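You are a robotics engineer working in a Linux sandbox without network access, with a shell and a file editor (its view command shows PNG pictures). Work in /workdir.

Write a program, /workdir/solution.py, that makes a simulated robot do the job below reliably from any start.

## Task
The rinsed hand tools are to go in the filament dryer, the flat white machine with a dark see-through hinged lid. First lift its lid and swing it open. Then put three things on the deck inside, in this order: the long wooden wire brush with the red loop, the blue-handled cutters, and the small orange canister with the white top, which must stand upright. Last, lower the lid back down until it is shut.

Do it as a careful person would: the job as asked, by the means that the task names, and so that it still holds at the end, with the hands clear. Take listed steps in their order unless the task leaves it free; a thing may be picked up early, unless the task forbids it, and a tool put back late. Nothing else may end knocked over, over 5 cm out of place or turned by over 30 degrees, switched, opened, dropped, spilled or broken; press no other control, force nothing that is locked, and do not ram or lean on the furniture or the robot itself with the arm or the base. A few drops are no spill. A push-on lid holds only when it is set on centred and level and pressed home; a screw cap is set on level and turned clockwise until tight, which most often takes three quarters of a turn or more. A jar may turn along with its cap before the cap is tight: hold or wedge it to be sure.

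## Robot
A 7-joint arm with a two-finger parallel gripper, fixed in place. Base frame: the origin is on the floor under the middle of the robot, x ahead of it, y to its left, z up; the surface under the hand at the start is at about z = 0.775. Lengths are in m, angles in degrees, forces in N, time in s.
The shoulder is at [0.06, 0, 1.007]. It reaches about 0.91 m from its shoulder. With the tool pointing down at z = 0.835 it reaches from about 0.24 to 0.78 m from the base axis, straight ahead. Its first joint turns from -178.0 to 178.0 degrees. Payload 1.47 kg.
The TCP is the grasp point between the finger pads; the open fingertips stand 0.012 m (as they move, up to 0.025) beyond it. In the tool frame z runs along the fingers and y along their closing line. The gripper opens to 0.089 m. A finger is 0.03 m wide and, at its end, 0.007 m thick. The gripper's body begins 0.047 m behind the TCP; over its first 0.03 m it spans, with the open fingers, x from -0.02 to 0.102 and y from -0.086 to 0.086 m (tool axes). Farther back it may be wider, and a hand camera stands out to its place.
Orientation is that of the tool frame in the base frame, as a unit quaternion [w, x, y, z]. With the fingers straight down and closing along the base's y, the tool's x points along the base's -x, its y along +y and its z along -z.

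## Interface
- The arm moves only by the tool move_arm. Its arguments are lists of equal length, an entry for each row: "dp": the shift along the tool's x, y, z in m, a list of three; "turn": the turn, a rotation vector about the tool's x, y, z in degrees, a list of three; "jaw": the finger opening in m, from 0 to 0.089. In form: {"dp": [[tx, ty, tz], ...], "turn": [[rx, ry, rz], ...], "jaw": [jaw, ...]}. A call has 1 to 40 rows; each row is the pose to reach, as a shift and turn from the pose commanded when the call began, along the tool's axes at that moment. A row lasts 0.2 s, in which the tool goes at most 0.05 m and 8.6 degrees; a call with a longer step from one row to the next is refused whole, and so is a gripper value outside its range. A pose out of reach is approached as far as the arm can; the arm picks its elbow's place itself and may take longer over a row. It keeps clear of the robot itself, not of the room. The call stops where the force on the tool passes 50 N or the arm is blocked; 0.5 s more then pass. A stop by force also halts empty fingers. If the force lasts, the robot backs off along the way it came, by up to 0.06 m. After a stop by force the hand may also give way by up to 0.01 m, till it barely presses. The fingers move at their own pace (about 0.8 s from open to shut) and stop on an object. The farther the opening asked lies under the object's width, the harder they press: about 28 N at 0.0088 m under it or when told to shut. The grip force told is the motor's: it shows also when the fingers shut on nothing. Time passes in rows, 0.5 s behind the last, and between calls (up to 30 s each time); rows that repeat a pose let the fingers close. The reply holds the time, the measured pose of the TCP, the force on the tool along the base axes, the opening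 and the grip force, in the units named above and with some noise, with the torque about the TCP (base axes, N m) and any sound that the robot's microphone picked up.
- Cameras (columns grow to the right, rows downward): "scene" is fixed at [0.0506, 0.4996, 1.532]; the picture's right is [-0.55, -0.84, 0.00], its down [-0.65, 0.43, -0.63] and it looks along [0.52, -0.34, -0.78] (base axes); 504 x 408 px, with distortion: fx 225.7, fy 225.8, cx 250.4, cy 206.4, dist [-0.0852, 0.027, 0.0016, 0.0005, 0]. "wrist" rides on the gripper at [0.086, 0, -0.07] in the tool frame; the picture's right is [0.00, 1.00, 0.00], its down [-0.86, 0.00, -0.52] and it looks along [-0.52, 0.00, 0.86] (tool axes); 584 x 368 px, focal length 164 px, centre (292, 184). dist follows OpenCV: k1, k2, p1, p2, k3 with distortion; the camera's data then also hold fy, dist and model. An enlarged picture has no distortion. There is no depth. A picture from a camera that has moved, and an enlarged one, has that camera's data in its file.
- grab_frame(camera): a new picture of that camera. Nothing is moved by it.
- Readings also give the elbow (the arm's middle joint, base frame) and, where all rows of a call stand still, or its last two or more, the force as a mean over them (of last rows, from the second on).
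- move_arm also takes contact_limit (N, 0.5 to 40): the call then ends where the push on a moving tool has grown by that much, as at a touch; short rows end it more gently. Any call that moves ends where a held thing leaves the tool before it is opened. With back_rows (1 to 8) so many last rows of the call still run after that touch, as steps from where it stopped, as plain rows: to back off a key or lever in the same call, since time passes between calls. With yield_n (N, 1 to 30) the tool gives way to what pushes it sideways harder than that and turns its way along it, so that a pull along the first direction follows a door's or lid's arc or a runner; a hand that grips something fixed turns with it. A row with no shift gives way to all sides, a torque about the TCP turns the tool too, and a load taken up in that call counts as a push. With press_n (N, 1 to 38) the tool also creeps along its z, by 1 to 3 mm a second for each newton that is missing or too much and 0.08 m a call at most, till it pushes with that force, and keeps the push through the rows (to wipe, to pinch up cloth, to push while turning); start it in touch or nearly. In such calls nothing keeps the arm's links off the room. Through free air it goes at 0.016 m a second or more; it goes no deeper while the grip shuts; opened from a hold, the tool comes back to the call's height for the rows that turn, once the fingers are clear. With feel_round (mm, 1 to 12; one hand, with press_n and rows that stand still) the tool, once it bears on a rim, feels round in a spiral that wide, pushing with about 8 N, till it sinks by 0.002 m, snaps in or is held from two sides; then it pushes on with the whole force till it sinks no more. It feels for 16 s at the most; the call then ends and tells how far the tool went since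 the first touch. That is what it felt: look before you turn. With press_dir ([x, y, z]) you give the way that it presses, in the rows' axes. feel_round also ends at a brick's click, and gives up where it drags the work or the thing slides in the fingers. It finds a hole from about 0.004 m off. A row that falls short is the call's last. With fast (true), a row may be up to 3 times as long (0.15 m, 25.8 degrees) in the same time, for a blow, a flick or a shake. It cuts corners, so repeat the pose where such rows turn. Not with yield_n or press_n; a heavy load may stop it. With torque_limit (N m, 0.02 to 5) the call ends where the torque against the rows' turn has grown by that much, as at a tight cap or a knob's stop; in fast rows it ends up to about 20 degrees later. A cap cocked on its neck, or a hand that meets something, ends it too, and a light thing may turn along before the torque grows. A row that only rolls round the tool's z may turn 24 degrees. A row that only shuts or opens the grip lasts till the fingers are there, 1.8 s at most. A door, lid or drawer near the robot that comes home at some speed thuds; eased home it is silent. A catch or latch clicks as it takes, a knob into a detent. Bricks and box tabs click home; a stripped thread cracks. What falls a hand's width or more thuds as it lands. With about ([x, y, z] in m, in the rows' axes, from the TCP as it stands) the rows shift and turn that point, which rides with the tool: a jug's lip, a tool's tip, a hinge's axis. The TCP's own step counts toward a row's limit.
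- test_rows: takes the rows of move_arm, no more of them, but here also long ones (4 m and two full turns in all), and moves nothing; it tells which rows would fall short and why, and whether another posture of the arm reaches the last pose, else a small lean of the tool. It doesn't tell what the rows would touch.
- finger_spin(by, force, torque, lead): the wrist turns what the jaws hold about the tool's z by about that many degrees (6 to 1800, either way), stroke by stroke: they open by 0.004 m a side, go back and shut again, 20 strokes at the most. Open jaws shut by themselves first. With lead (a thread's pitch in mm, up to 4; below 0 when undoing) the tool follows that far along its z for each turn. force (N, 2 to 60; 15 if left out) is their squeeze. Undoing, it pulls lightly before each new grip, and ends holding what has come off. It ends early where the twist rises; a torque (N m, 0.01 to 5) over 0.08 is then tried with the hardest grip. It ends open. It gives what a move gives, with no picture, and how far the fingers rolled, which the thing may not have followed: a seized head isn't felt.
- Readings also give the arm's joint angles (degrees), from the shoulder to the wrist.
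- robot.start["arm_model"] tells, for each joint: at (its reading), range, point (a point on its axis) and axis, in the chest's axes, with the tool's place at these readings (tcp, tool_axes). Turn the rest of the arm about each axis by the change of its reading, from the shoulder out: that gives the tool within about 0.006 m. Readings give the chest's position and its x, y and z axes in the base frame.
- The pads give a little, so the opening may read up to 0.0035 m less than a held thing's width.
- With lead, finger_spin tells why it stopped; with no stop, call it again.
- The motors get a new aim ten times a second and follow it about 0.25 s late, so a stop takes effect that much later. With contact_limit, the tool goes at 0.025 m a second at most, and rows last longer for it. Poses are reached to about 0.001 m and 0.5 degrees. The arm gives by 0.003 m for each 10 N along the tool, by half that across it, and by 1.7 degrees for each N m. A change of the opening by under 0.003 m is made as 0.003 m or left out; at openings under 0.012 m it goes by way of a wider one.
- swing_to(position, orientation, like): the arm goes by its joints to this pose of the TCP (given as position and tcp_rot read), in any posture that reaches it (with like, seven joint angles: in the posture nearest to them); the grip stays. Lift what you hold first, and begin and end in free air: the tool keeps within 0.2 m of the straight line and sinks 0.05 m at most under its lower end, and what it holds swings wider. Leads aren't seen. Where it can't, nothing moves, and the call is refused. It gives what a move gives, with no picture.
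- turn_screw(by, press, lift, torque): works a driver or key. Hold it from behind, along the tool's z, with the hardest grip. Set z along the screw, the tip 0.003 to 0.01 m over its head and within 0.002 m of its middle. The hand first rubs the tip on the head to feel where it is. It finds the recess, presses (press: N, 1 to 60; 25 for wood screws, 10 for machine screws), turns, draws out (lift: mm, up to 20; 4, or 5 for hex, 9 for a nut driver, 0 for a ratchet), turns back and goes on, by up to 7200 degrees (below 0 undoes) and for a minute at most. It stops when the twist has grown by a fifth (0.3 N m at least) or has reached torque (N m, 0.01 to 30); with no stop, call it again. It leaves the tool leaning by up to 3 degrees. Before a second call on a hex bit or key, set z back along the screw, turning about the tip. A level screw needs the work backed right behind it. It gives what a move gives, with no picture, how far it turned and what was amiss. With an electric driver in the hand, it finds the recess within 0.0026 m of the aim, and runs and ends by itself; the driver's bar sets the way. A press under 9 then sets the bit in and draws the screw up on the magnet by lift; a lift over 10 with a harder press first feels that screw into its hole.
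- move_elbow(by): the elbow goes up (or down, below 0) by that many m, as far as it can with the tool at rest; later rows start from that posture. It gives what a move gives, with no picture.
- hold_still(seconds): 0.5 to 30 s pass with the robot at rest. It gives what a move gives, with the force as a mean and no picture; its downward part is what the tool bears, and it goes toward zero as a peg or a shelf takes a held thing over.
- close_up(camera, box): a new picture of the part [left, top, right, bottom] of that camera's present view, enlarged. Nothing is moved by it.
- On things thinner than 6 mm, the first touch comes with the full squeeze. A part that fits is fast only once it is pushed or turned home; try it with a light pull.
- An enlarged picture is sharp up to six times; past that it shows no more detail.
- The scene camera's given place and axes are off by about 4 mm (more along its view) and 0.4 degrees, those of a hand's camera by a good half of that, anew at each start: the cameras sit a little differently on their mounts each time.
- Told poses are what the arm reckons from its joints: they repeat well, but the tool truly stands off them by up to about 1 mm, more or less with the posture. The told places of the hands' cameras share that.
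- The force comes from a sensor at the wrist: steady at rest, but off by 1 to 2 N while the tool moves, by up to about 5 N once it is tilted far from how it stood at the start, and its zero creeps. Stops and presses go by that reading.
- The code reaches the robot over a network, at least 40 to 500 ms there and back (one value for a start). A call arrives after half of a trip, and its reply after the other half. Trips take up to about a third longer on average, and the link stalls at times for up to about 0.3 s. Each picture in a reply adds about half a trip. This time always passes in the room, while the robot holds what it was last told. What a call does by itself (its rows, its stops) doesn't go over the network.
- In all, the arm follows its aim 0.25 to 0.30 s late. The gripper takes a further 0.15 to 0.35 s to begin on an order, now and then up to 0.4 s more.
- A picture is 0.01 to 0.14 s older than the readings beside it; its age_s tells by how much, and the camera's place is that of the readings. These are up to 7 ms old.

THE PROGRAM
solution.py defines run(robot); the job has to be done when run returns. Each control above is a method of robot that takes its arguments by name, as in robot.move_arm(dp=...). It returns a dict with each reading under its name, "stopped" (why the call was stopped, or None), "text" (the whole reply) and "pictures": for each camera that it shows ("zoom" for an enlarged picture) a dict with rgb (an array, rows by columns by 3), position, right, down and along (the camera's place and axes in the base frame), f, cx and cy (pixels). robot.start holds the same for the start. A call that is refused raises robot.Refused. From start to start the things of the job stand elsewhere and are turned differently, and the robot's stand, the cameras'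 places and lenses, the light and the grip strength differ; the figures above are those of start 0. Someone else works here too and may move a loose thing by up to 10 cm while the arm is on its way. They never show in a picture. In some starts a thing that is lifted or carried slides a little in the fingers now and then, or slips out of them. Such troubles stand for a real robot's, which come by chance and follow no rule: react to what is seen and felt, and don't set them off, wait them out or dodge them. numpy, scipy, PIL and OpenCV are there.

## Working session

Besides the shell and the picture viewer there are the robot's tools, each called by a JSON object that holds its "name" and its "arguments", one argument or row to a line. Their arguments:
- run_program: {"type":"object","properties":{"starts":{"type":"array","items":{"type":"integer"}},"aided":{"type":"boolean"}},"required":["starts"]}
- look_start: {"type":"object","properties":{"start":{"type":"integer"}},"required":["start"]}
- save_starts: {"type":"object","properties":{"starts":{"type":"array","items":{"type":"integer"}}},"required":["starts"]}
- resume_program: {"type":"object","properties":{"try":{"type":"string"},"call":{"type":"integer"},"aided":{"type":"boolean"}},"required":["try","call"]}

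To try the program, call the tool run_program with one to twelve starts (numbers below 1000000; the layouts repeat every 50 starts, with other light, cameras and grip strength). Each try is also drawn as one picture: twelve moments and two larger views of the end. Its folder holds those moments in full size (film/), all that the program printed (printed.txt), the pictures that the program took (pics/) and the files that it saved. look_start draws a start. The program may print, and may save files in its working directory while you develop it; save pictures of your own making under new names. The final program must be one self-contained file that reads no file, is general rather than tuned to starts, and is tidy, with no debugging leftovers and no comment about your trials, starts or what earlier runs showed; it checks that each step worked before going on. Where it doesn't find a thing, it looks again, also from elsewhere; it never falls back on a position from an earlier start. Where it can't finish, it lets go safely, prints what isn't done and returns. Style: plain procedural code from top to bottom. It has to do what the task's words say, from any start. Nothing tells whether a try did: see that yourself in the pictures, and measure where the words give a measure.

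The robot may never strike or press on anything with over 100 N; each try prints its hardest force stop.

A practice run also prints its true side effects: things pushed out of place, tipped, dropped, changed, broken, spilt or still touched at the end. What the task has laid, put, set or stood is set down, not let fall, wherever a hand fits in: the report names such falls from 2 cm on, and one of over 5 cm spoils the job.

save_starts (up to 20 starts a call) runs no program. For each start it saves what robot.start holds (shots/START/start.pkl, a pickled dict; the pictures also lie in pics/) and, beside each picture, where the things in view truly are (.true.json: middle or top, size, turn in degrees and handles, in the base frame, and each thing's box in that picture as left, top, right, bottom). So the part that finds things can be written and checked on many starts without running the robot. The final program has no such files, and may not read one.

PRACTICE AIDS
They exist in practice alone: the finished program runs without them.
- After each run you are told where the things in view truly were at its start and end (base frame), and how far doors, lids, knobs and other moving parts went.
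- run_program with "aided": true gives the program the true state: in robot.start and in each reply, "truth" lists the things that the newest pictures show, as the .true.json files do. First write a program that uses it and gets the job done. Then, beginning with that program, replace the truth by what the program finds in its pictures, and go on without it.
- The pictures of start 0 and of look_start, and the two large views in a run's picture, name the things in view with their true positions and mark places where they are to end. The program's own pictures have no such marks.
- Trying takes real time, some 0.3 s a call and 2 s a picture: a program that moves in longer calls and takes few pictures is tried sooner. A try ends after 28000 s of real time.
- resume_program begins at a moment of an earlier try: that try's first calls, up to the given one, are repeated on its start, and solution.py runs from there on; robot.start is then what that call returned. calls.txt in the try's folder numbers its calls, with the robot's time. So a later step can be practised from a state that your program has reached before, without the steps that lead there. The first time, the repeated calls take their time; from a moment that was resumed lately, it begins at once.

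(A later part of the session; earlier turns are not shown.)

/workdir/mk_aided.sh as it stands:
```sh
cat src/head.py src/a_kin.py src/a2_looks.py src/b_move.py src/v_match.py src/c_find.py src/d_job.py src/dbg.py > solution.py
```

```bash
cd /workdir && cat src/d_job.py
```

```text
# ---------------------------------------------------------------- the lid

def handle_poses(job, angle, side, lean, pitch, follow):
    """Tool poses that hold the handle bar at a lid angle. The bar rolls between the pads, so the
    tool need follow only a part of the lid's turn."""
    R = job.dryer.R @ turn(Y, -(pitch + follow * angle)) @ hand_axes(90 * side, lean)
    return job.dryer.p + lid_axes(job.dryer, angle) @ HANDLE - 0.008 * R[..., 2], R


def reach_handle(job, goal):
    """Bring the open fingers over the handle in a way that lets the lid be swung to the goal."""
    *ways, swivel = grid((-1, 1), range(-30, 31, 10), (-8, 0, 8), (0, 0.15, 0.3), SWIVELS)
    angles = np.linspace(job.lid, goal, 7)
    stages = [stage(*handle_poses(job, angle, *ways), room(job, angle), 0.03) for angle in angles]
    above = [stage(end.p - 0.06 * end.R[..., 2], end.R, end.solids) for end in (stages[0], stages[-1])]
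    cost, first = rate(job, above[:1] + stages + above[1:], swivel)
    cost += effort(first - job.q) + 0.015 * np.abs(ways[1]) + 0.02 * np.abs(ways[2]) + 0.5 * np.abs(ways[3] - 0.15)
    way = travel_to_best(job, cost, first)
    debug('handle way', None if way is None else (np.array(ways)[:, way], swivel[way], cost[way]))
    return None if way is None else [choice[way] for choice in ways]


def force(job):
    return np.array(job.reply["wrist_force"])


def held_angle(job, give):
    p, R = measured(job)
    x, _, z = job.dryer.R.T @ (p + 0.008 * R[:, 2] - give - job.dryer.p)
    return np.degrees(np.arctan2(z, x) - np.arctan2(HANDLE[2], HANDLE[0]))


def swing_lid(job, goal):
    """Take the handle and swing the lid towards the goal angle, till it is there or resists."""
    way = reach_handle(job, goal)
    if way is None:
        return
    p, R = handle_poses(job, job.lid, *way)
    set_jaw(job, 0.028 if job.lid < 45 else JAW_OPEN)
    glide(job, [(p - 0.05 * R[:, 2], R)])
    rest, give = force(job), np.zeros(3)
    going = glide(job, [(p, R)], contact_limit=6)
    if going and job.lid > LID_SUNK:
        job.lid = LID_SUNK
        going = glide(job, [handle_poses(job, job.lid, *way)], contact_limit=12)
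    going = going and 0.006 < set_jaw(job, 0) < 0.018
    debug_state(job, 'handle gripped')
    job.sunk = 2.0
    while going and job.lid != goal:
        onward = lid_axes(job.dryer, job.lid) @ np.cross(HANDLE, Y) / np.linalg.norm(HANDLE)
        strain = force(job) - rest
        give += 0.00015 * (strain - onward * (strain @ onward))
        left = goal - job.lid
        end = goal if abs(left) <= 3 else job.lid + np.sign(left) * min(15, abs(left) - 2)
        angles = np.linspace(job.lid, end, 8)[1:]
        poses = [(p + give, R) for p, R in (handle_poses(job, angle, *way) for angle in angles)]
        whole = glide(job, poses, contact_limit=11 if left > 0 else 6)
        job.lid = end if whole else held_angle(job, give)
        going = whole and job.reply["gripper_width"] > 0.006
        debug_state(job, f'lid {job.lid:.1f} give {give}')
    set_jaw(job, 0.03)
    glide(job, [(job.p - 0.06 * job.R[:, 2], job.R)], step=0.015)
    set_jaw(job, JAW_OPEN)
    debug_state(job, 'handle left')


def open_lid(job):
    for _ in range(3):
        swing_lid(job, LID_OPEN)
        if job.lid > LID_SUNK + 5 and look_at_deck(job):
            return
        look_at_lid(job)
    raise Unfinished("the lid would not open")


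def shut_lid(job):
    """Ease the lid home, and tell whether it came all the way down."""
    job.lid = LID_LEANING
    for _ in range(3):
        swing_lid(job, -1.2)
        if job.lid < 10:
            break
        look_at_lid(job)
        if job.lid == 0:
            break
    return job.lid < 1.2


# ---------------------------------------------------------------- room on the deck

def wall_gap(job, shape, p, R):
    """Gap between a thing and the lid's walls (their corners are rounded) once the lid is shut."""
    points = p[:, None] + shape.balls[:, :3] @ R.transpose(0, 2, 1)
    outside = np.abs((points - job.dryer.p) @ job.dryer.R - DECK)[..., :2] - (INSIDE - 0.025)
    beyond = np.linalg.norm(np.maximum(outside, 0), axis=-1) + np.minimum(outside.max(-1), 0) - 0.025
    return (-beyond - shape.balls[:, 3]).min(1)


def on_deck(thing):
    return thing.floor > BENCH + 0.03


def deck_rest(thing):
    """How a thing is to lie on the deck. The brush goes in as it lies, if it can't be turned over."""
    return thing.shape.rests[0] if thing.shape.rightings > 0 else thing.rest


def lies_well(job, thing):
    """Whether the thing is on the deck, the right way up, on nothing else and clear of the lid's walls."""
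    if thing is None or not on_deck(thing) or thing.rest is not deck_rest(thing):
        return False
    shape, p, R = thing.shape, thing.p[None], thing.R[None]
    earlier = [job.seen[other.name] for other in takewhile(lambda other: other is not shape, job.shapes)]
    beneath = [solid for other in earlier for solid in ball_solids(placed(other.shape.balls, other.p, other.R))]
    return wall_gap(job, shape, p, R)[0] > 0.004 and tool_gap(beneath, p, R, shape.balls)[0] > -0.006 and not thing.leans


def count_laid(job):
    """Keep on the tally only the things that, from the first on, still lie well."""
    while not all(lies_well(job, job.seen.get(shape.name)) for shape in job.shapes[:job.laid]):
        job.laid -= 1


def deck_spots(job, thing):
    """Poses of the thing on the deck, with a cost for lying near the lid's walls or the others."""
    shape, rest = thing.shape, deck_rest(thing)
    offsets = np.arange(-0.07, 0.071, 0.01)
    x, y, yaw = grid(offsets, offsets, range(0, 360, 15))
    p = job.dryer.p + (DECK + np.column_stack([x, y, 0 * x + rest.height])) @ job.dryer.R.T
    R = job.dryer.R @ turn(UP, yaw) @ rest.axes
    cost = shortfall(wall_gap(job, shape, p, R), 0.012, 0.03) + 3 * np.hypot(x, y)
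    near = np.isfinite(cost)
    p, R, cost, kind = p[near], R[near], cost[near], (yaw + (x > 0.005) + 2 * (y > 0.005))[near]
    cost += shortfall(tool_gap(thing_solids(job, shape), p, R, shape.balls), 0.004, 0.025)
    best = [np.argmin(np.where(kind == one, cost, np.inf)) for one in np.unique(kind[cost < cost.min() + 0.9])]
    return p[best], R[best], cost[best]


def bench_spots(job, thing, rest, count):
    """Poses within easy reach, between where the things lay at first, in which a thing can be put
    down to be taken with a better grip. The wrong way up, it is laid so that it can then be righted."""
    *shares, yaw = grid(*[range(5)] * len(job.bench_points), range(0, 360, 15))
    shares, yaw = np.transpose(shares)[sum(shares) == 4] / 4, yaw[sum(shares) == 4]
    p, R = shares @ job.bench_points * (1, 1, 0) + (BENCH + rest.height) * UP, turn(UP, yaw) @ rest.axes
    solids = room(job) + thing_boxes(job, thing.shape)
    cost = 5 + 5 * np.abs(from_base(p) - 0.58) + shortfall(tool_gap(solids, p, R, thing.shape.balls), 0.015, 0.07)
    p, R, cost = p[np.isfinite(cost)], R[np.isfinite(cost)], cost[np.isfinite(cost)]
    if rest.righting and len(cost):
        (hold_p,), (hold_R,) = hold_of(lying(thing.shape, rest, 0, 0, BENCH, 0), *np.c_[[*rest.righting, 0]])
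        taking = [stage(p + R @ hold_p + height * UP, R @ hold_R, solids, thing.shape.jaws[0]) for height in (0.075, 0)]
        cost += np.minimum(np.min([rate(job, taking, 0 * cost + swivel)[0] for swivel in SWIVELS[::2]], 0), 8)
    best = np.argsort(cost)[:count]
    return p[best], R[best], cost[best]


def rate_places(job, thing, hold_p, hold_R):
    """For each hold (the tool's pose in the thing's frame) the cheapest way to set the thing on the
    deck: its cost, the posture over the spot and the tool's pose at the spot."""
    shape = thing.shape
    spots = deck_spots(job, thing), bench_spots(job, thing, thing.rest.onward or thing.rest, 48)
    spot_p, spot_R, spot_cost = map(np.concatenate, zip(*spots))
    hold, spot, swivel = grid(range(len(hold_p)), range(len(spot_p)), (-40, 0, 40))
    hold, spot = hold.astype(int), spot.astype(int)
    p, R = spot_p[spot] + (spot_R[spot] @ hold_p[hold, :, None])[..., 0], spot_R[spot] @ hold_R[hold]
    solids = room(job) + thing_boxes(job, shape)
    jaw = shape.widths[1] + 0.01
    cost, first = rate(job, [stage(p + height * UP, R, solids, jaw) for height in (0.04, 0)], swivel)
    fit = np.isfinite(cost)
    cost[fit] += shortfall(tool_gap(thing_solids(job, shape), p[fit], R[fit], finger_balls(jaw)), 0, 0.012)
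    cost = (cost + spot_cost[spot] + (2 * effort(first - job.q) if len(job.load) else 0)).reshape(len(hold_p), -1)
    best = cost.argmin(1) + np.arange(len(hold_p)) * cost.shape[1]
    return [SimpleNamespace(cost=cost.flat[k], q=first[k], p=p[k], R=R[k], spot=spot_p[spot[k]]) for k in best]


# ---------------------------------------------------------------- picking up and setting down

def grip_poses(thing, grip, flip, lean, roll):
    """Tool poses for grips on a thing, with the fingertips just clear of what it lies on."""
    grips = thing.rest.grips[grip.astype(int)]
    R = hand_axes(thing.yaw + grips[:, 3] + flip, lean, roll)
    tip = finger_tip(thing.shape.widths[0])
    corners = np.array([(x, y * (thing.jaw / 2 + 0.005), tip) for x in (-0.0135, 0.0135) for y in (-1, 1)])
    lowest = (corners @ R.transpose(0, 2, 1))[..., 2].min(1)
    point = thing.p + grips[:, :3] @ thing.R.T
    back = np.maximum((thing.floor + 0.0003 - point[:, 2] - lowest) / -R[:, 2, 2], 0)
    return point - back[:, None] * R[..., 2], R


def hold_of(thing, grip, flip, lean, roll):
    """The tool's pose in the thing's frame once the pads have squared the thing up."""
    grips = thing.rest.grips[grip.astype(int)]
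    p, _ = grip_poses(thing, grip, flip, lean, roll)
    back = np.linalg.norm(thing.p + grips[:, :3] @ thing.R.T - p, axis=1, keepdims=True)
    R = thing.R.T @ hand_axes(thing.yaw + grips[:, 3] - grips[:, 4] + flip, lean)
    return grips[:, :3] - back * R[..., 2], R


def draw_length(job, thing):
    """How far a thing has to be drawn back along its length to come out from under the spools."""
    balls = placed(thing.shape.balls, thing.p, thing.R)
    lengths = np.arange(0, 0.2, 0.005)
    free = gap(job.spools, balls[:, :3] - lengths[:, None, None] * heading(thing.yaw), balls[:, 3])
    return 0.0 if free[0] > 0 or thing.leans else lengths[np.argmax(free > 0.02)]


def lift_poses(job, thing, p, R, pitch, swing):
    """Tool poses that lift the thing from its grip. One that lies under a spool is only drawn out and
    levelled again, its far end low, tilting by pitch and turning by swing to miss what lies behind it."""
    poses, length, along = [], draw_length(job, thing), heading(thing.yaw)
    if not length:
        return [(p + max(0.04, BENCH + 0.085 - thing.floor) * UP, R)]
    end = thing.p + along * thing.shape.balls[:, 0].max()
    for drawn, tilted in ((0.1, 0.4), (0.3, 0.65), (0.5, 0.8), (0.75, 0.9), (1, 1), (1, 0)):
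        tilt = turn(UP, swing * drawn) @ turn(np.cross(UP, along), pitch * tilted)
        poses.append((end + (tilt @ (p - end)[..., None])[..., 0] - drawn * length * along + 0.007 * UP, tilt @ R))
    return poses


def pick_ways(job, thing):
    """Ways (grip, flip, lean, roll, pitch, swing, swivel) to take a thing; to draw it out, by its near end."""
    grips, exits = range(len(thing.rest.grips)), ((0,), (0,))
    if draw_length(job, thing):
        grips, exits = [thing.rest.grips[:, 0].argmin()], ((0, 12, 24), range(-45, 46, 15))
    return grid(grips, (0, 180), range(-30, 61, 10), thing.shape.rolls, *exits, SWIVELS)


def turns_over(thing, ways):
    """Which ways take the upturned brush so that it can be turned end over end."""
    upturned = thing.shape.name == "brush" and thing.rest is not deck_rest(thing) and not thing.leans
    return upturned and (ways[:3].T == thing.rest.righting).all(1)


def rate_picks(job, thing, ways):
    """Cost and first posture of each way to take the thing, counting in how well it can then be put down."""
    shape = thing.shape
    grip, flip, lean, roll, pitch, swing, swivel = ways
    p, R = grip_poses(thing, grip, flip, lean, roll)
    others, solids = thing_solids(job, shape), room(job) + thing_boxes(job, shape)
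    lifts = lift_poses(job, thing, p, R, pitch, swing)
    stages = [stage(p + 0.075 * UP, R, solids), stage(p, R, solids, thing.jaw)]
    cost, first = rate(job, stages + [stage(*pose, solids, shape.widths[1]) for pose in lifts], swivel)
    cost += thing.rest.grips[grip.astype(int), 5] + 0.015 * pitch + 0.008 * np.abs(swing)
    cost += shape.lean_cost * lean ** 2 + 0.005 * np.maximum(-lean, 0) + 0.006 * roll ** 2
    fit = np.flatnonzero(np.isfinite(cost))
    near = others + job.spools + job.bottles + dryer_solids(job.dryer)[int(on_deck(thing)):]
    cost[fit] += 3 * shortfall(tool_gap(near, p[fit], R[fit], finger_balls(thing.jaw)), -0.001, 0.01)
    for failed in job.failed:
        cost += 1.5 * ((ways[:2].T == failed[:2]).all(1) & (np.abs(lean - failed[2]) < 15))
    if draw_length(job, thing):
        gaps = []
        for lift_p, lift_R in lifts:
            moved = lift_R[fit] @ R[fit].transpose(0, 2, 1)
            thing_p = lift_p[fit] + (moved @ (thing.p - p[fit])[..., None])[..., 0]
            gaps.append(np.minimum(tool_gap(others + job.bottles, thing_p, moved @ thing.R, shape.balls),
                                   tool_gap(others, lift_p[fit], lift_R[fit], finger_balls(thing.jaw))))
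        cost[fit] += shortfall(np.min(gaps, 0), 0.002, 0.02) + shortfall(gaps[-1], 0.006, 0.04)
    elif len(fit):
        matters = np.array([[not thing.rest.is_round]] * 2 + [[True]])
        kinds, kind = np.unique(ways[:3, fit] * matters, axis=1, return_inverse=True)
        places = rate_places(job, thing, *hold_of(thing, *kinds, 0 * kinds[0]))
        kind, onward = kind.ravel(), np.array([place.cost for place in places])
        onward = onward[kind] + effort(np.array([place.q for place in places])[kind] - first[fit])
        cost[fit] += np.where(turns_over(thing, ways[:, fit]), 0, onward)
    return cost, first


def holds(job, shape):
    return shape.widths[0] < job.reply["gripper_width"] < shape.widths[1]


def let_go(job):
    """Open the fingers a little, rise clear and open them wide."""
    set_jaw(job, max(job.jaw, min(JAW_OPEN, job.reply["gripper_width"] + 0.016)))
    job.load = np.zeros((0, 4))
    along_pads = UP - job.R[:, 1] * job.R[2, 1]
    glide(job, [(job.p + 0.035 * along_pads + height * UP, job.R) for height in (0, 0.035)], step=0.015)
    set_jaw(job, JAW_OPEN)


def approach(job, thing):
    """Bring the hand over the thing in the best way to take it, and look at it from there. Gives the
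    thing as it shows now and the way, or None twice if it is gone or can't be taken so."""
    ways = pick_ways(job, thing)
    for thing.jaw in thing.shape.jaws:
        cost, first = rate_picks(job, thing, ways)
        best = travel_to_best(job, cost + effort(first - job.q), first)
        if best is not None:
            break
    else:
        debug('no way to pick', cost.min())
        del job.seen[thing.shape.name]
        return None, None
    debug('pick', thing.shape.name, ways[:, best], first[best], thing.jaw, cost[best])
    now, way = sight(job, look(job), thing), ways[:, best, None]
    job.failed.append(ways[:, best].copy())
    way[-1] = job.q[2]
    if now is None or not same_place(now, thing):
        return None, None
    now.jaw = thing.jaw
    return (now, way) if np.isfinite(rate_picks(job, now, way)[0][0]) else (None, None)


def pick_up(job, thing):
    """Grip the thing and lift it. Gives the hold, or None when it has to be taken afresh."""
    shape = thing.shape
    now, way = approach(job, thing)
    if now is None:
        return None
    p, R = grip_poses(now, *way[:4])
    lifts = [(to[0], axes[0]) for to, axes in lift_poses(job, now, p, R, *way[4:6])]
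    del job.seen[shape.name]
    set_jaw(job, now.jaw)
    glide(job, [(p[0] + 0.055 * UP, R[0])])
    glide(job, [(p[0], R[0])], step=0.01, contact_limit=3)
    debug_state(job, f'down {job.p - p[0]}')
    if np.linalg.norm(job.p - p[0]) < 0.005:
        set_jaw(job, 0)
        debug_state(job, 'gripped')
        if holds(job, shape):
            job.failed = []
        if holds(job, shape) and draw_length(job, now):
            glide(job, lifts, step=0.01, contact_limit=12)
            debug_state(job, 'drawn')
            job.last_seen[shape.name] = job.p
        elif holds(job, shape) and glide(job, lifts, step=0.01) and holds(job, shape):
            debug_state(job, 'lifted')
            hold_p, hold_R = hold_of(now, *way[:4])
            job.load = placed(shape.balls, -hold_R[0].T @ hold_p[0], hold_R[0].T)
            return SimpleNamespace(p=hold_p, R=hold_R, thing=now, way=way, q=job.q)
    debug_state(job, 'pick over' if holds(job, shape) else 'pick failed')
    put_down(job, shape, p[0][2])
    return None


def put_down(job, shape, height):
    """Lower a held thing till it bears, which should be with the TCP at that height, and let go.
    Tells whether it stayed in the hand all the way."""
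    held = job.jaw == 0 and holds(job, shape)
    if held:
        glide(job, [(np.r_[job.p[:2], height - 0.015], job.R)], step=0.003, contact_limit=2.5)
        debug_state(job, f'lowered {job.p[2] - height:.4f}')
        held = holds(job, shape)
    if not held:
        job.slipped.add(shape.name)
        job.last_seen[shape.name] = job.p
    let_go(job)
    return held


def turn_over(job, hold):
    """Turn the brush, held by its head, end over end: set it on its tail, slanting and the right way
    up, and ease the head down to the bench while it swivels between the pads. Tells whether it went so."""
    shape = hold.thing.shape
    spot_p, spot_R, spot_cost = bench_spots(job, hold.thing, shape.rests[0], 200)
    spot, swivel = grid(range(len(spot_p)), SWIVELS)
    spot, tail = spot.astype(int), -0.1 * X
    head, solids = shape.rests[0].grips[hold.thing.rest.righting[0], :3], room(job) + thing_boxes(job)
    stages = []
    for slant, lean, height in zip((50, 50, 40, 30, 20, 10, 0), (-70, -70, -55, -40, -25, -10, 5), (0.04, 0, 0, 0, 0, 0, 0)):
        R = spot_R[spot] @ hand_axes(0, lean)
        p = spot_p[spot] + spot_R[spot] @ (tail + turn(Y, -slant) @ (head - tail)) + height * UP
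        stages.append(stage(p - 0.018 * R[..., 2], R, solids, shape.jaws[0]))
    cost, first = rate(job, stages, swivel)
    way = travel_to_best(job, cost + spot_cost[spot] + effort(first - job.q), first)
    debug('turn over', way is not None and (cost[way], spot_cost[spot[way]]))
    if way is None:
        return False
    glide(job, [(part.p[way], part.R[way]) for part in stages[1:]], step=0.006, contact_limit=10)
    debug_state(job, f'turned {job.p - stages[-1].p[way]}')
    put_down(job, shape, stages[-1].p[way, 2])
    job.last_seen[shape.name] = spot_p[spot[way]]
    return True


def carry_to_deck(job, hold):
    """Bring the held thing over a free spot of the deck. Gives the place, or None."""
    for _ in range(3):
        place, = rate_places(job, hold.thing, hold.p, hold.R)
        debug('place', place.cost, place.q, job.dryer.R.T @ (place.spot - job.dryer.p) - DECK)
        if not (np.isfinite(place.cost) and travel(job, place.q) and holds(job, hold.thing.shape)):
            debug_state(job, 'not carried')
            return None
        before, laid = dict(job.seen), job.laid
        glance_at_deck(job)
        count_laid(job)
        if job.laid < laid:
            return None
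        if all(same_place(job.seen[name], before[name]) for name in before):
            return place
    return None


def lay_next(job):
    """Try to bring the next thing to the deck; where that fails it is put back or was lost."""
    shape = job.shapes[job.laid]
    hold = pick_up(job, job.seen.get(shape.name) or search(job, shape))
    if hold is None:
        return
    shape.rightings -= hold.thing.rest is not shape.rests[0]
    if turns_over(hold.thing, hold.way) and turn_over(job, hold):
        return
    place = carry_to_deck(job, hold)
    if place is None:
        if holds(job, shape):
            travel(job, hold.q)
        put_down(job, shape, hold.thing.p[2])
        return
    job.last_seen[shape.name] = place.spot
    job.laid += put_down(job, shape, place.p[2])
    job.sunk += 3
    look_at_deck(job)
    debug_placed(job, shape, place.spot)
    count_laid(job)


def load_deck(job):
    """Lay the things in their order. When one has to be laid again, the later ones follow it."""
    count_laid(job)
    for _ in range(24):
        if job.laid == len(job.shapes):
            return
        lay_next(job)
    raise Unfinished(f"the {job.shapes[job.laid].name} could not be brought to the deck")


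def begin(robot):
    """All that is known of the robot and the room, as it stands at the start."""
    x, y, z = robot.start["pictures"]["scene"]["position"]
    job = SimpleNamespace(robot=robot, arm=load_arm(robot.start), camera_offset=np.zeros(3),
                          jaw=JAW_OPEN, load=np.zeros((0, 4)),
                          stand=[cylinder(*POLE, 0, 0.03, 2), cylinder(x, y, z - 0.04, 0.05, 0.4)],
                          dryer=None, lid=0.0, sunk=0.0, spools=[], bottles=[], bench_points=None,
                          shapes=(brush_shape(), cutters_shape(), canister_shape()),
                          seen={}, last_seen={}, slipped=set(), failed=[], laid=0)
    note(job, robot.start)
    debug_keep(job, 'start', robot.start)
    return job


def give_up(job, reason):
    """Lower whatever is still held till it bears, let go, and say what isn't done."""
    if job.jaw == 0:
        glide(job, [(np.r_[job.p[:2], BENCH], job.R)], step=0.005, contact_limit=2.5)
        let_go(job)
    left = [f"the {shape.name} is not laid" for shape in job.shapes[job.laid:]] + ["the lid is open"] * int(job.lid > 1.2)
    print(f"Not done ({reason}):", ", ".join(left) or "the end could not be checked")


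def run(robot):
    job = begin(robot)
    try:
        survey(job)
        for _ in range(3):
            open_lid(job)
            load_deck(job)
            if shut_lid(job) and all_inside(job):
                print("Done: the three things are in the dryer and its lid is shut.")
                return
        give_up(job, "the lid would not shut on the three things")
    except (Unfinished, robot.Refused) as reason:
        give_up(job, reason)
    finally:
        debug_save()
```

```bash
cd /workdir && cat src/dbg.py rb.py refind.py x4.py lg.sh; ls runs
```

```text
import pickle, time
np.set_printoptions(precision=4, suppress=True, linewidth=200)
SHOTS = []
TRUE = {}
LOG = []
def debug(*a): LOG.append(' '.join(str(x) for x in a).replace('np.float64', '').replace('np.float32', '').replace('array', ''))
def debug_truth(reply):
    for t in reply.get('truth', []): TRUE[t['name']] = t
def debug_state(job, tag):
    r = job.reply; debug_truth(r); L = TRUE.get('filament dryer lid', {})
    extra = [v for k, v in r.items() if k.startswith('out of') or 'sound' in k or 'hear' in k]
    debug(f"{r['clock']:6.1f} #{job.robot._n} {tag} | p {r['position']} F {r['wrist_force']} w {r['gripper_width']} q {np.round(r['joint angles']).astype(int).tolist()} lid {L.get('now')} {L.get('pivot')}", (r['stopped'] or '')[:70], *extra)
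def debug_swing(job, q):
    if np.abs(job.q - q).max() > 3: debug('   swing off', np.round(job.q - q), 'at', np.round(q))
def debug_keep(job, tag, reply):
    debug_truth(reply)
    for cam, p in reply['pictures'].items():
        if cam == 'scene': continue
        SHOTS.append(dict(tag=tag, cam=cam, pic={k: v for k, v in p.items() if k != 'rgb'}, png=cv2.imencode('.png', p['rgb'])[1], truth=reply.get('truth'), all=dict(TRUE), jaw=reply.get('gripper_width', job.reply['gripper_width']), q=job.q, dryer=job.dryer and (job.dryer.p, job.dryer.R)))
def debug_shot(job, tag):
    import sys; tag = sys._getframe(2).f_code.co_name; r = job.robot.grab_frame(camera='wrist'); debug_keep(job, tag, r); debug(f'shot {len(SHOTS) - 1} {tag} #{job.robot._n}'); return r
def debug_placed(job, shape, spot):
    t = job.seen.get(shape.name)
    debug('   placed', shape.name, t and (job.dryer.R.T @ (t.p - spot), 'wall', wall_gap(job, shape, t.p[None], t.R[None])))
def debug_save(): pickle.dump(SHOTS, open('shots.pkl', 'wb')); open('log.txt', 'w').write('\n'.join(LOG) + '\n')
NAMES = dict(brush='brass brush', cutters='flush cutters', canister='spent desiccant canister')
def true_pose(name, t):
    c = np.array(t['centre'])
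    if name == 'canister': return c, np.eye(3)
    R = turn(UP, t['yaw'] + 90)
    return c + R @ ((0, 0.004, -0.005) if name == 'brush' else (0, 0.021, 0)), R
def true_dryer(L):
    a = np.array(L['axis']); p = np.array(L['pivot'])
    return SimpleNamespace(p=np.array([p[0], p[1], BENCH + HINGE_HEIGHT]), R=turn(UP, np.degrees(np.arctan2(a[0], -a[1]))))
def debug_dryer(job):
    L = TRUE.get('filament dryer lid')
    if L:
        t = true_dryer(L); debug(f'   dryer err {t.R.T @ (job.dryer.p - t.p)} yaw {yaw_of(job.dryer.R):.2f} lid {L["now"]}')
def debug_found(job, shape, thing):
    t = TRUE.get(NAMES[shape.name]); o = f'   {shape.name} '
    if thing: o += f'{thing.score:.2f}{' LEANS %d' % np.degrees(np.arccos(thing.R[2] @ thing.rest.axes[2] * .99999)) if thing.leans else ''} rest {[r is thing.rest for r in shape.rests].index(True)} at {job.dryer.R.T @ (thing.p - job.dryer.p)} yaw {thing.yaw:.0f}'
    else: o += 'none'
    if t:
        p, R = true_pose(shape.name, t)
        o += f' | true {job.dryer.R.T @ (p - job.dryer.p)} tilt {t["tilt"]}'
        if thing: o += f' ERR {np.linalg.norm((thing.p - p)[:2]) * 1000:.0f}mm {0 if thing.rest.is_round else wrap(thing.yaw - yaw_of(R)):.0f}deg'
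    debug(o)
from refind import *
name=sys.argv[1];lo,hi=map(float,sys.argv[2:4]);cnt={}
for s in shots(sys.argv[4] if len(sys.argv)>4 else '*'):
    t=s['truth'] and [x for x in s['truth'] if x['name']==NAMES[name]]
    if not t or not s['dryer'] or s['tag'] not in('overview','pick_up','approach','look_at_deck','x') or not lo<=t[0]['tilt']<=hi or np.linalg.norm(np.array(t[0]['centre'])-s['pic']['position'])>.47: continue
    key=s['id'].split(':')[0],s['tag'],round(t[0]['tilt']/4);cnt[key]=cnt.get(key,0)+1
    if cnt[key]<=int(sys.argv[5] if len(sys.argv)>5 else 3): print(s['tag'][:4],end=' ');go(s,name)
"""offline: find in saved shots; args run name k k k ..."""
from dat import *
import lay,sys,time
from lay import *
G=lay.G
def jobof(s):
    job=SimpleNamespace(dryer=SimpleNamespace(p=s['dryer'][0],R=s['dryer'][1]),bottles=[],seen={},slipped={'brush','cutters','canister'});D=job.dryer
    job.spools=[cylinder(*(D.p+D.R@(u,v,0))[:2],BENCH,.1,.068) for u,v in((.44,.565),(.24,.565),(.455,.762),(.25,.767),(.04,.553))]
    return job
SH={s.name:s for s in (brush_shape(),cutters_shape(),canister_shape())}
def go(s,name):
    job=jobof(s);v=view_of(G,s);TRUE.clear();TRUE.update(s['all']);LOG.clear();t=s['all'][NAMES[name]];got=[]
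    G['max']=lambda *a,**k:(got.extend(a[0]) or max(got,**k)) if 'default' in k else max(*a,**k)
    t0=time.time();find(job,v,SH[name],np.array(t['centre']),.13,least=0);t0=time.time()-t0
    o={}
    for g in got:
        k=str([r is g.rest for r in g.shape.rests].index(True))+'L'*int(g.leans);o[k]=max(o.get(k,0),g.score)
    print(s['id'][9:],LOG[-1].strip()[len(name):],'||',' '.join(f'{k}:{x:.2f}' for k,x in sorted(o.items())),f'{t0:.1f}s',flush=True)
if __name__=='__main__':
    for a in sys.argv[1:]:
        run,name,ks=a.split(':');S=list(shots(run))
        for k in ks.split(','):go(S[int(k)],name)


plain_carry = carry_to_deck
def carry_to_deck(job, hold):
    name = hold.thing.shape.name
    done = job.__dict__.setdefault('stunts', set())
    if name in done: return plain_carry(job, hold)
    done.add(name)
    rng = np.random.default_rng(int(1e6 * abs(job.robot.start['pictures']['scene']['position'][0])) + len(done))
    at = job.dryer.p + job.dryer.R @ (rng.uniform(.12, .22), rng.uniform(.1, .2), .055)
    want = rng.uniform(0, 360); flip = name == 'brush' and rng.random() < .6
    yaw, sign, up, sw = grid(range(0, 360, 15), (-1, 1), (0, .02, .04, .06), (-60, -30, 0, 30))
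    Rt = turn(UP, yaw) @ turn(X, (105 if flip else 0) * sign)
    p, R = at + up[:, None] * UP + Rt @ hold.p[0], Rt @ hold.R[0]
    cost, first = rate(job, [stage(p, R, room(job) + thing_boxes(job), .02)], sw)
    cost += 20 * up + np.abs(wrap(yaw - want)) / 20
    debug('stunt', name, flip, travel_to_best(job, cost, first))
    set_jaw(job, .075); job.robot.hold_still(seconds=2); set_jaw(job, 0)
    return None
# one line for each event worth a look
for d in runs/$1*; do echo "== $d $(tail -1 $d/printed.txt | cut -c1-60)"; grep -E "^stunt|^turn over|turned|^pick|failed|not carried|no way|refused|lowered|placed|gripped|drawn|ERR [0-9][0-9]+mm|search|lid -?[0-9]\.[0-9] give" $d/log.txt | python3 -c "
import sys,re
o=[]
for l in sys.stdin:
    if l.startswith('pick'): m=re.match(r'pick (\w+) \[(.*?)\].* (\S+)$',l); o.append('| '+m[1][:3]+' '+','.join(x.rstrip('.') for x in m[2].split())+f' c{float(m[3]):.1f}')
    elif 'handle gripped' in l: o.append('| H')
    elif 'drawn' in l: o.append('drawn'+re.search(r' w 0\.0(\d*)|$',l)[0][6:8]+(' STOP' if 'stopped' in l else ''))
    elif 'gripped' in l: o.append('w'+re.search(r' w 0\.0(\d\d?)',l+'0')[1] if re.search(r' w 0\.0\d',l) else 'w0')
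    elif 'failed' in l or 'not carried' in l: o.append(('FAILED' if 'failed' in l else 'NOTCARRIED')+re.search(r'#\d+',l)[0]+' z'+re.search(r', ([\d.]+)\] F',l)[1]+(' left' if 'left the' in l else ' force' if 'force' in l else ''))
    elif 'lowered' in l: o.append('low%d'%round(1000*float(re.search(r'lowered (\S+)',l)[1]))+(' LEFT' if 'left the' in l else ''))
    elif 'placed' in l: m=re.findall(r'-?\d\.\d*',l); o.append('off%d wall%d'%(1000*(float(m[0])**2+float(m[1])**2)**.5,1000*float(m[3])) if len(m)>3 else 'UNSEEN')
    elif 'ERR' in l: o.append('('+l.split()[0][:3]+' '+l.split()[1]+' tilt'+l.split('tilt')[1].strip()+')')
    elif 'give' in l: o.append('lid'+l.split('lid ')[1].split()[0])
    else: o.append(l.strip()[:40])
print(' '.join(o))"; done
002_start1
004_start10
005_start10
006_start10
007_start10
008_start10
009_start0
009_start10
009_start3
010_start0
011_start0
011_start14
011_start3
011_start36
011_start4
011_start5
012_start1
012_start15
012_start2
012_start7
013_start0
013_start3
014_start10
014_start11
014_start12
014_start13
014_start6
014_start7
014_start8
014_start9
015_start16
015_start17
015_start18
015_start19
015_start20
015_start21
015_start22
015_start23
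015_start24
015_start25
015_start26
015_start27
016_start14
016_start20
016_start21
016_start22
016_start30
016_start31
016_start32
016_start4
017_start28
017_start29
017_start33
017_start34
017_start35
017_start36
017_start37
017_start38
018_start50
018_start51
018_start52
018_start53
018_start55
018_start56
018_start58
018_start60
018_start65
018_start67
018_start71
018_start89
019_start102
019_start104
019_start105
019_start107
019_start110
019_start113
019_start116
019_start119
```

```bash
cd /workdir && sh mk_aided.sh && cat dat.py lay.py | head -70; timeout 500 python3 rb.py brush 20 180 '01[3-9]*' 2>&1 | cut -c1-200
```

```text
"""access to saved shots"""
import pickle,glob,cv2,numpy as np
from scipy.spatial.transform import Rotation
def shots(pat):
    for d in sorted(glob.glob('runs/'+pat)):
        try: S=pickle.load(open(d+'/shots.pkl','rb'))
        except Exception: continue
        for k,s in enumerate(S):
            if s['cam']=='scene': continue
            s['pic']['rgb']=cv2.imdecode(s['png'],1);s['id']=d[5:]+':'+str(k);yield s
def proj(p,P):
    d=P-np.array(p['position']);z=d@np.array(p['along'])
    return p['cx']+p['f']*(d@np.array(p['right']))/z,p['cy']+p['f']*(d@np.array(p['down']))/z
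def ortho(pic,p,R,xr,yr,z,res=.0005):
    x,y=np.meshgrid(np.arange(*xr,res),np.arange(yr[1],yr[0],-res));P=p+np.stack([x,y,0*x+z],-1)@R.T
    u,v=proj(pic,P);return cv2.remap(pic['rgb'],u.astype('f')-.5,v.astype('f')-.5,cv2.INTER_CUBIC)
def ticks(im,xr,yr,res,step=.02):
    im=im.copy()
    for x in np.arange(np.ceil(xr[0]/step),xr[1]/step)*step:
        for y in np.arange(np.ceil(yr[0]/step),yr[1]/step)*step:
            cv2.circle(im,(round((x-xr[0])/res),round((yr[1]-y)/res)),2 if abs(x)+abs(y)<1e-6 else 1,(0,255,0),-1)
    return im
def mont(ims,n,out):
    H=max(i.shape[0] for i in ims);W=max(i.shape[1] for i in ims)
    ims=[cv2.copyMakeBorder(i,0,H-i.shape[0]+2,0,W-i.shape[1]+2,0) for i in ims];ims+=[ims[0]*0]*(-len(ims)%n)
    cv2.imwrite(out,np.vstack([np.hstack(ims[i:i+n]) for i in range(0,len(ims),n)])[...,::-1])
def label(im,t): cv2.putText(im,t,(2,12),0,.42,(255,255,0),1);return im
def view_of(G,s):
    """G: globals of the solution"""
    from types import SimpleNamespace
    p=s['pic'];A=np.array([p['right'],p['down'],p['along']]).T;M=np.array([[0,1,0],[-.857,0,-.515],[-.515,0,.857]]).T;R=Rotation.from_matrix(A@M.T);x,y,z,w=R.as_quat()
    job=SimpleNamespace(camera_offset=np.zeros(3),reply={'position':np.array(p['position'])-R.as_matrix()@G['CAMERA'],'tcp_rot':[w,x,y,z],'gripper_width':s['jaw']})
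    return G['take_in'](job,p)
def paint(v):
    C=dict(red=(255,0,0),orange=(255,140,0),wood=(90,70,30),yellow=(255,255,0),green=(0,255,0),blue=(0,80,255),white=(150,150,150),pale=(90,90,100),dark=(0,0,70))
    return np.clip(sum(v.maps[k][...,None]*np.array(c) for k,c in C.items()),0,255).astype('uint8')
import json,numpy as np
G={};exec(open('solution.py').read(),G);globals().update(G)
def layout(n):
    T={}
    for c in('scene','wrist'):
        d=json.load(open(f'shots/{n}/pics/000_{c}.true.json'));d=d if isinstance(d,list) else d.get('things',d)
        for t in d:T[t['name']]=t
    return T
if __name__=='__main__':
  sh=(brush_shape(),cutters_shape(),canister_shape())
  for n in range(40):
    T=layout(n);D=true_dryer(T['filament dryer lid']);o=f'{n:2d} hinge {D.p[:2].round(2)} {yaw_of(D.R):3.0f}'
    th={}
    for s in sh:
        if NAMES[s.name] in T:
            p,R=true_pose(s.name,T[NAMES[s.name]]);th[s.name]=lying(s,s.rests[0],*p[:2],BENCH,yaw_of(R));o+=f' {s.name[:3]} {(D.R.T@(p-D.p))[:2].round(2)}'
    if len(th)==3:
        b=th['brush'];oth=[x for k in('cutters','canister') for x in ball_solids(placed(th[k].shape.balls,th[k].p,th[k].R))]
        al=heading(b.yaw);end=b.p+.099*al
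        for sw in(-20,-10,0,10,20):
            g=[tool_gap(oth,(end+turn(UP,sw*d/.09)@(b.p-end)-d*al)[None],(turn(UP,sw*d/.09)@b.R)[None],b.shape.balls)[0] for d in np.arange(0,.091,.01)]
            o+=f' {1000*min(g[:7]):4.0f}/{1000*min(g):<3.0f}'
    print(o)
x 0:17  0.48 rest 2 at [ 0.1968  0.2923 -0.03  ] yaw 160 | true [ 0.2367  0.1909 -0.019 ] tilt 94 ERR 109mm -62deg || 0:0.35 1:0.45 1L:0.25 2:0.48 0.5s
x 0:18  0.55 rest 2 at [ 0.251   0.2228 -0.03  ] yaw -23 | true [ 0.236  0.193 -0.019] tilt 94 ERR 33mm 115deg || 0:0.38 1:0.50 1L:0.42 2:0.55 0.6s
x 0:19  0.55 LEANS 20 rest 1 at [ 0.2287  0.1918 -0.0139] yaw -33 | true [ 0.236  0.193 -0.019] tilt 94 ERR 7mm 105deg || 0:0.42 1:0.55 1L:0.55 2:0.54 0.6s
x 3:16  0.68 rest 1 at [ 0.2331  0.1878 -0.041 ] yaw -44 | true [ 0.2292  0.1892 -0.024 ] tilt 163 ERR 4mm -179deg || 0:0.30 1:0.68 1L:0.61 2:0.38 2L:0.36 0.6s
x 3:17  0.87 rest 1 at [ 0.2343  0.1914 -0.041 ] yaw -43 | true [ 0.2292  0.1892 -0.024 ] tilt 163 ERR 6mm -178deg || 0:0.34 1:0.87 1L:0.84 2:0.54 2L:0.36 0.6s
x 3:18  0.93 rest 1 at [ 0.2359  0.1966 -0.041 ] yaw -42 | true [ 0.2292  0.1892 -0.024 ] tilt 163 ERR 10mm -177deg || 0:0.37 0L:0.32 1:0.93 1L:0.88 2:0.50 2L:0.29 0.6s
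over 20:10  0.94 rest 1 at [ 0.2228  0.1673 -0.041 ] yaw -24 | true [ 0.2212  0.1659 -0.05  ] tilt 168 ERR 2mm -180deg || 0:0.33 1:0.94 2:0.43 0.6s
pick 20:11  0.95 rest 1 at [ 0.2206  0.165  -0.041 ] yaw -26 | true [ 0.2212  0.1659 -0.05  ] tilt 168 ERR 1mm 178deg || 0:0.37 1:0.95 2:0.58 2L:0.35 0.6s
look 20:13  0.93 rest 1 at [ 0.1261 -0.0033  0.014 ] yaw -136 | true [ 0.1261 -0.0016  0.004 ] tilt 167 ERR 2mm 179deg || 0:0.36 1:0.93 2:0.62 0.6s
pick 20:14  0.16 rest 1 at [-0.0045  0.1032 -0.041 ] yaw -56 | true [ 0.1249 -0.0022  0.004 ] tilt 167 ERR 167mm -101deg || 0:0.15 1:0.16 2:0.09 0.3s
look 20:16  0.95 rest 1 at [ 0.1253 -0.002   0.014 ] yaw -135 | true [ 0.1249 -0.0022  0.004 ] tilt 167 ERR 0mm 180deg || 0:0.35 1:0.95 2:0.62 0.6s
pick 20:17  0.05 rest 0 at [-0.0025  0.1257 -0.044 ] yaw -100 | true [ 0.1228 -0.0027  0.004 ] tilt 167 ERR 179mm -145deg || 0:0.05 1:0.05 0.3s
look 20:20  0.94 rest 1 at [0.1249 0.0005 0.014 ] yaw -136 | true [ 0.1228 -0.0027  0.004 ] tilt 167 ERR 4mm 179deg || 0:0.35 1:0.94 2:0.62 0.6s
over 21:13  0.53 rest 1 at [0.2386 0.0885 0.014 ] yaw -55 | true [ 0.2345  0.083  -0.    ] tilt 167 ERR 7mm -180deg || 0:0.37 1:0.53 1L:0.33 2:0.49 2L:0.35 0.7s
over 21:14  0.58 rest 1 at [0.2367 0.0862 0.014 ] yaw -60 | true [ 0.2345  0.083  -0.    ] tilt 167 ERR 4mm 175deg || 0:0.35 0L:0.33 1:0.58 2:0.49 2L:0.33 0.7s
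pick 21:15  0.86 rest 1 at [0.2405 0.084  0.014 ] yaw -56 | true [ 0.2345  0.083  -0.    ] tilt 167 ERR 6mm 179deg || 0:0.37 1:0.86 1L:0.35 2:0.59 0.8s
look 21:17  0.99 rest 1 at [ 0.1317 -0.0029  0.014 ] yaw -91 | true [0.1269 0.0001 0.004 ] tilt 168 ERR 6mm 179deg || 0:0.33 1:0.99 2:0.61 0.6s
pick 21:18  0.23 rest 1 at [ 0.1395  0.1739 -0.041 ] yaw 132 | true [ 0.1291 -0.0013  0.004 ] tilt 168 ERR 176mm 42deg || 0:0.17 1:0.23 2:0.22 0.4s
look 21:20  0.94 rest 1 at [ 0.1332 -0.0039  0.014 ] yaw -91 | true [ 0.1291 -0.0013  0.003 ] tilt 168 ERR 5mm 179deg || 0:0.34 1:0.94 2:0.60 0.6s
pick 21:21  0.17 rest 0 at [ 0.3334 -0.0151 -0.044 ] yaw 66 | true [ 0.1282 -0.0009  0.003 ] tilt 168 ERR 206mm -24deg || 0:0.17 1:0.11 0.3s
look 21:23  0.99 rest 1 at [ 0.1327 -0.0035  0.014 ] yaw -91 | true [ 0.1282 -0.0009  0.003 ] tilt 168 ERR 5mm 179deg || 0:0.34 1:0.99 2:0.62 0.6s
over 22:13  0.31 rest 2 at [ 0.3429  0.2042 -0.03  ] yaw 88 | true [0.2754 0.0574 0.001 ] tilt 147 ERR 162mm -92deg || 0:0.19 1:0.31 2:0.31 0.4s
over 22:14  0.46 rest 1 at [ 0.3288  0.0504 -0.041 ] yaw 28 | true [0.2754 0.0574 0.001 ] tilt 147 ERR 54mm -152deg || 0:0.36 1:0.46 1L:0.24 2:0.44 0.7s
over 22:15  0.54 rest 1 at [0.2698 0.0632 0.014 ] yaw -0 | true [0.2754 0.0574 0.001 ] tilt 147 ERR 8mm 180deg || 0:0.28 1:0.54 2:0.43 2L:0.33 0.7s
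over 50:9  0.84 LEANS 28 rest 1 at [ 0.1735  0.4665 -0.0043] yaw 13 | true [ 0.1711  0.4645 -0.015 ] tilt 157 ERR 3mm 176deg || 0:0.41 0L:0.34 1:0.77 1L:0.84 2:0.38 2L:0.31 0.6s
over 50:10  0.85 rest 1 at [ 0.1677  0.4703 -0.041 ] yaw 15 | true [ 0.1711  0.4645 -0.015 ] tilt 157 ERR 7mm 178deg || 0:0.40 0L:0.35 1:0.85 1L:0.83 2:0.57 2L:0.48 0.6s
over 50:11  0.81 LEANS 28 rest 1 at [ 0.1728  0.4655 -0.0043] yaw 13 | true [ 0.1711  0.4645 -0.015 ] tilt 157 ERR 2mm 176deg || 0:0.42 0L:0.37 1:0.81 1L:0.81 2:0.54 2L:0.49 0.6s
over 102:9  0.79 rest 0 at [ 0.1905  0.1816 -0.044 ] yaw -3 | true [ 0.1931  0.1822 -0.013 ] tilt 22 ERR 3mm -4deg || 0:0.79 0L:0.77 1:0.38 2:0.49 0.6s
pick 102:10  0.94 LEANS 22 rest 0 at [ 0.1923  0.1791 -0.0174] yaw -5 | true [ 0.1931  0.1822 -0.013 ] tilt 22 ERR 3mm -6deg || 0:0.80 0L:0.94 1:0.42 2:0.50 0.7s
pick 102:11  0.92 LEANS 20 rest 0 at [ 0.1907  0.1822 -0.0173] yaw -5 | true [ 0.1931  0.1822 -0.013 ] tilt 22 ERR 2mm -6deg || 0:0.90 0L:0.92 1:0.46 2:0.48 0.7s
over 104:9  0.68 rest 1 at [ 0.1054  0.2005 -0.041 ] yaw -128 | true [ 0.1073  0.192  -0.024 ] tilt 161 ERR 9mm 172deg || 0:0.26 1:0.68 1L:0.64 2:0.38 2L:0.29 0.5s
over 104:10  0.71 rest 1 at [ 0.1107  0.1892 -0.041 ] yaw -122 | true [ 0.1073  0.192  -0.024 ] tilt 161 ERR 4mm 178deg || 0:0.22 1:0.71 1L:0.63 2:0.39 2L:0.36 0.5s
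over 104:11  0.66 LEANS 22 rest 1 at [ 0.1092  0.1976 -0.0176] yaw -120 | true [ 0.1073  0.192  -0.024 ] tilt 161 ERR 6mm 180deg || 0:0.30 1:0.60 1L:0.66 2:0.36 0.5s
pick 104:17  0.75 LEANS 28 rest 1 at [ 0.1045  0.1901 -0.017 ] yaw -119 | true [ 0.1073  0.192  -0.024 ] tilt 161 ERR 3mm -179deg || 0:0.31 1:0.69 1L:0.75 2:0.52 2L:0.31 0.6s
look 104:19  0.70 rest 1 at [ 0.2224  0.2172 -0.041 ] yaw 157 | true [ 0.2199  0.2185 -0.05  ] tilt 168 ERR 3mm -179deg || 0:0.34 1:0.70 2:0.37 0.5s
pick 104:20  0.90 rest 1 at [ 0.2227  0.2147 -0.041 ] yaw 156 | true [ 0.2197  0.2194 -0.05  ] tilt 168 ERR 6mm 180deg || 0:0.38 1:0.90 2:0.55 0.7s
look 104:22  0.62 rest 1 at [ 0.3772  0.1669 -0.041 ] yaw 92 | true [ 0.3781  0.1649 -0.05  ] tilt 168 ERR 2mm -179deg || 0:0.31 1:0.62 2:0.38 2L:0.37 0.7s
over 104:23  0.71 rest 1 at [ 0.3745  0.1639 -0.041 ] yaw 91 | true [ 0.3784  0.1645 -0.05  ] tilt 168 ERR 4mm -180deg || 0:0.34 1:0.71 2:0.60 0.6s
pick 104:24  0.84 rest 1 at [ 0.3762  0.1588 -0.041 ] yaw 90 | true [ 0.3784  0.1645 -0.05  ] tilt 168 ERR 6mm 179deg || 0:0.36 1:0.84 2:0.70 0.6s
look 104:26  0.55 rest 1 at [ 0.3704  0.1604 -0.041 ] yaw 89 | true [ 0.3714  0.1634 -0.05  ] tilt 168 ERR 3mm -179deg || 0:0.24 1:0.55 2:0.37 0.6s
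over 104:27  0.68 rest 1 at [ 0.3687  0.164  -0.041 ] yaw 87 | true [ 0.3715  0.1647 -0.05  ] tilt 168 ERR 3mm 179deg || 0:0.34 1:0.68 2:0.52 0.6s
pick 104:28  0.82 rest 1 at [ 0.3693  0.1589 -0.041 ] yaw 87 | true [ 0.3715  0.1647 -0.05  ] tilt 168 ERR 6mm 179deg || 0:0.36 1:0.82 2:0.55 0.7s
over 104:31  0.71 rest 1 at [ 0.3728  0.1634 -0.041 ] yaw 89 | true [ 0.3753  0.1657 -0.05  ] tilt 168 ERR 3mm 179deg || 0:0.35 1:0.71 2:0.53 0.6s
over 113:9  0.82 rest 2 at [ 0.1851  0.1705 -0.03  ] yaw 23 | true [ 0.1783  0.1669 -0.038 ] tilt 90 ERR 8mm -90deg || 0:0.44 0L:0.44 1:0.41 1L:0.27 2:0.82 2L:0.19 0.7s
over 113:10  0.69 rest 2 at [ 0.1837  0.1684 -0.03  ] yaw 22 | true [ 0.1783  0.1669 -0.038 ] tilt 90 ERR 6mm -91deg || 0:0.41 0L:0.40 1:0.44 2:0.69 0.7s
over 113:11  0.62 rest 2 at [ 0.1807  0.1708 -0.03  ] yaw 22 | true [ 0.1783  0.1669 -0.038 ] tilt 90 ERR 5mm -91deg || 0:0.46 0L:0.47 1:0.35 2:0.62 0.7s
over 119:18  0.86 rest 0 at [ 0.2068  0.1458 -0.044 ] yaw 0 | true [ 0.2106  0.1484 -0.041 ] tilt 46 ERR 5mm -4deg || 0:0.86 1:0.37 2:0.48 0.7s
over 119:19  0.79 rest 0 at [ 0.2073  0.1457 -0.044 ] yaw -1 | true [ 0.2106  0.1484 -0.041 ] tilt 46 ERR 4mm -5deg || 0:0.79 1:0.35 2:0.46 2L:0.37 0.6s
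over 119:20  0.81 rest 0 at [ 0.207   0.1456 -0.044 ] yaw -1 | true [ 0.2106  0.1484 -0.041 ] tilt 46 ERR 5mm -5deg || 0:0.81 1:0.35 2:0.49 2L:0.41 0.7s
```

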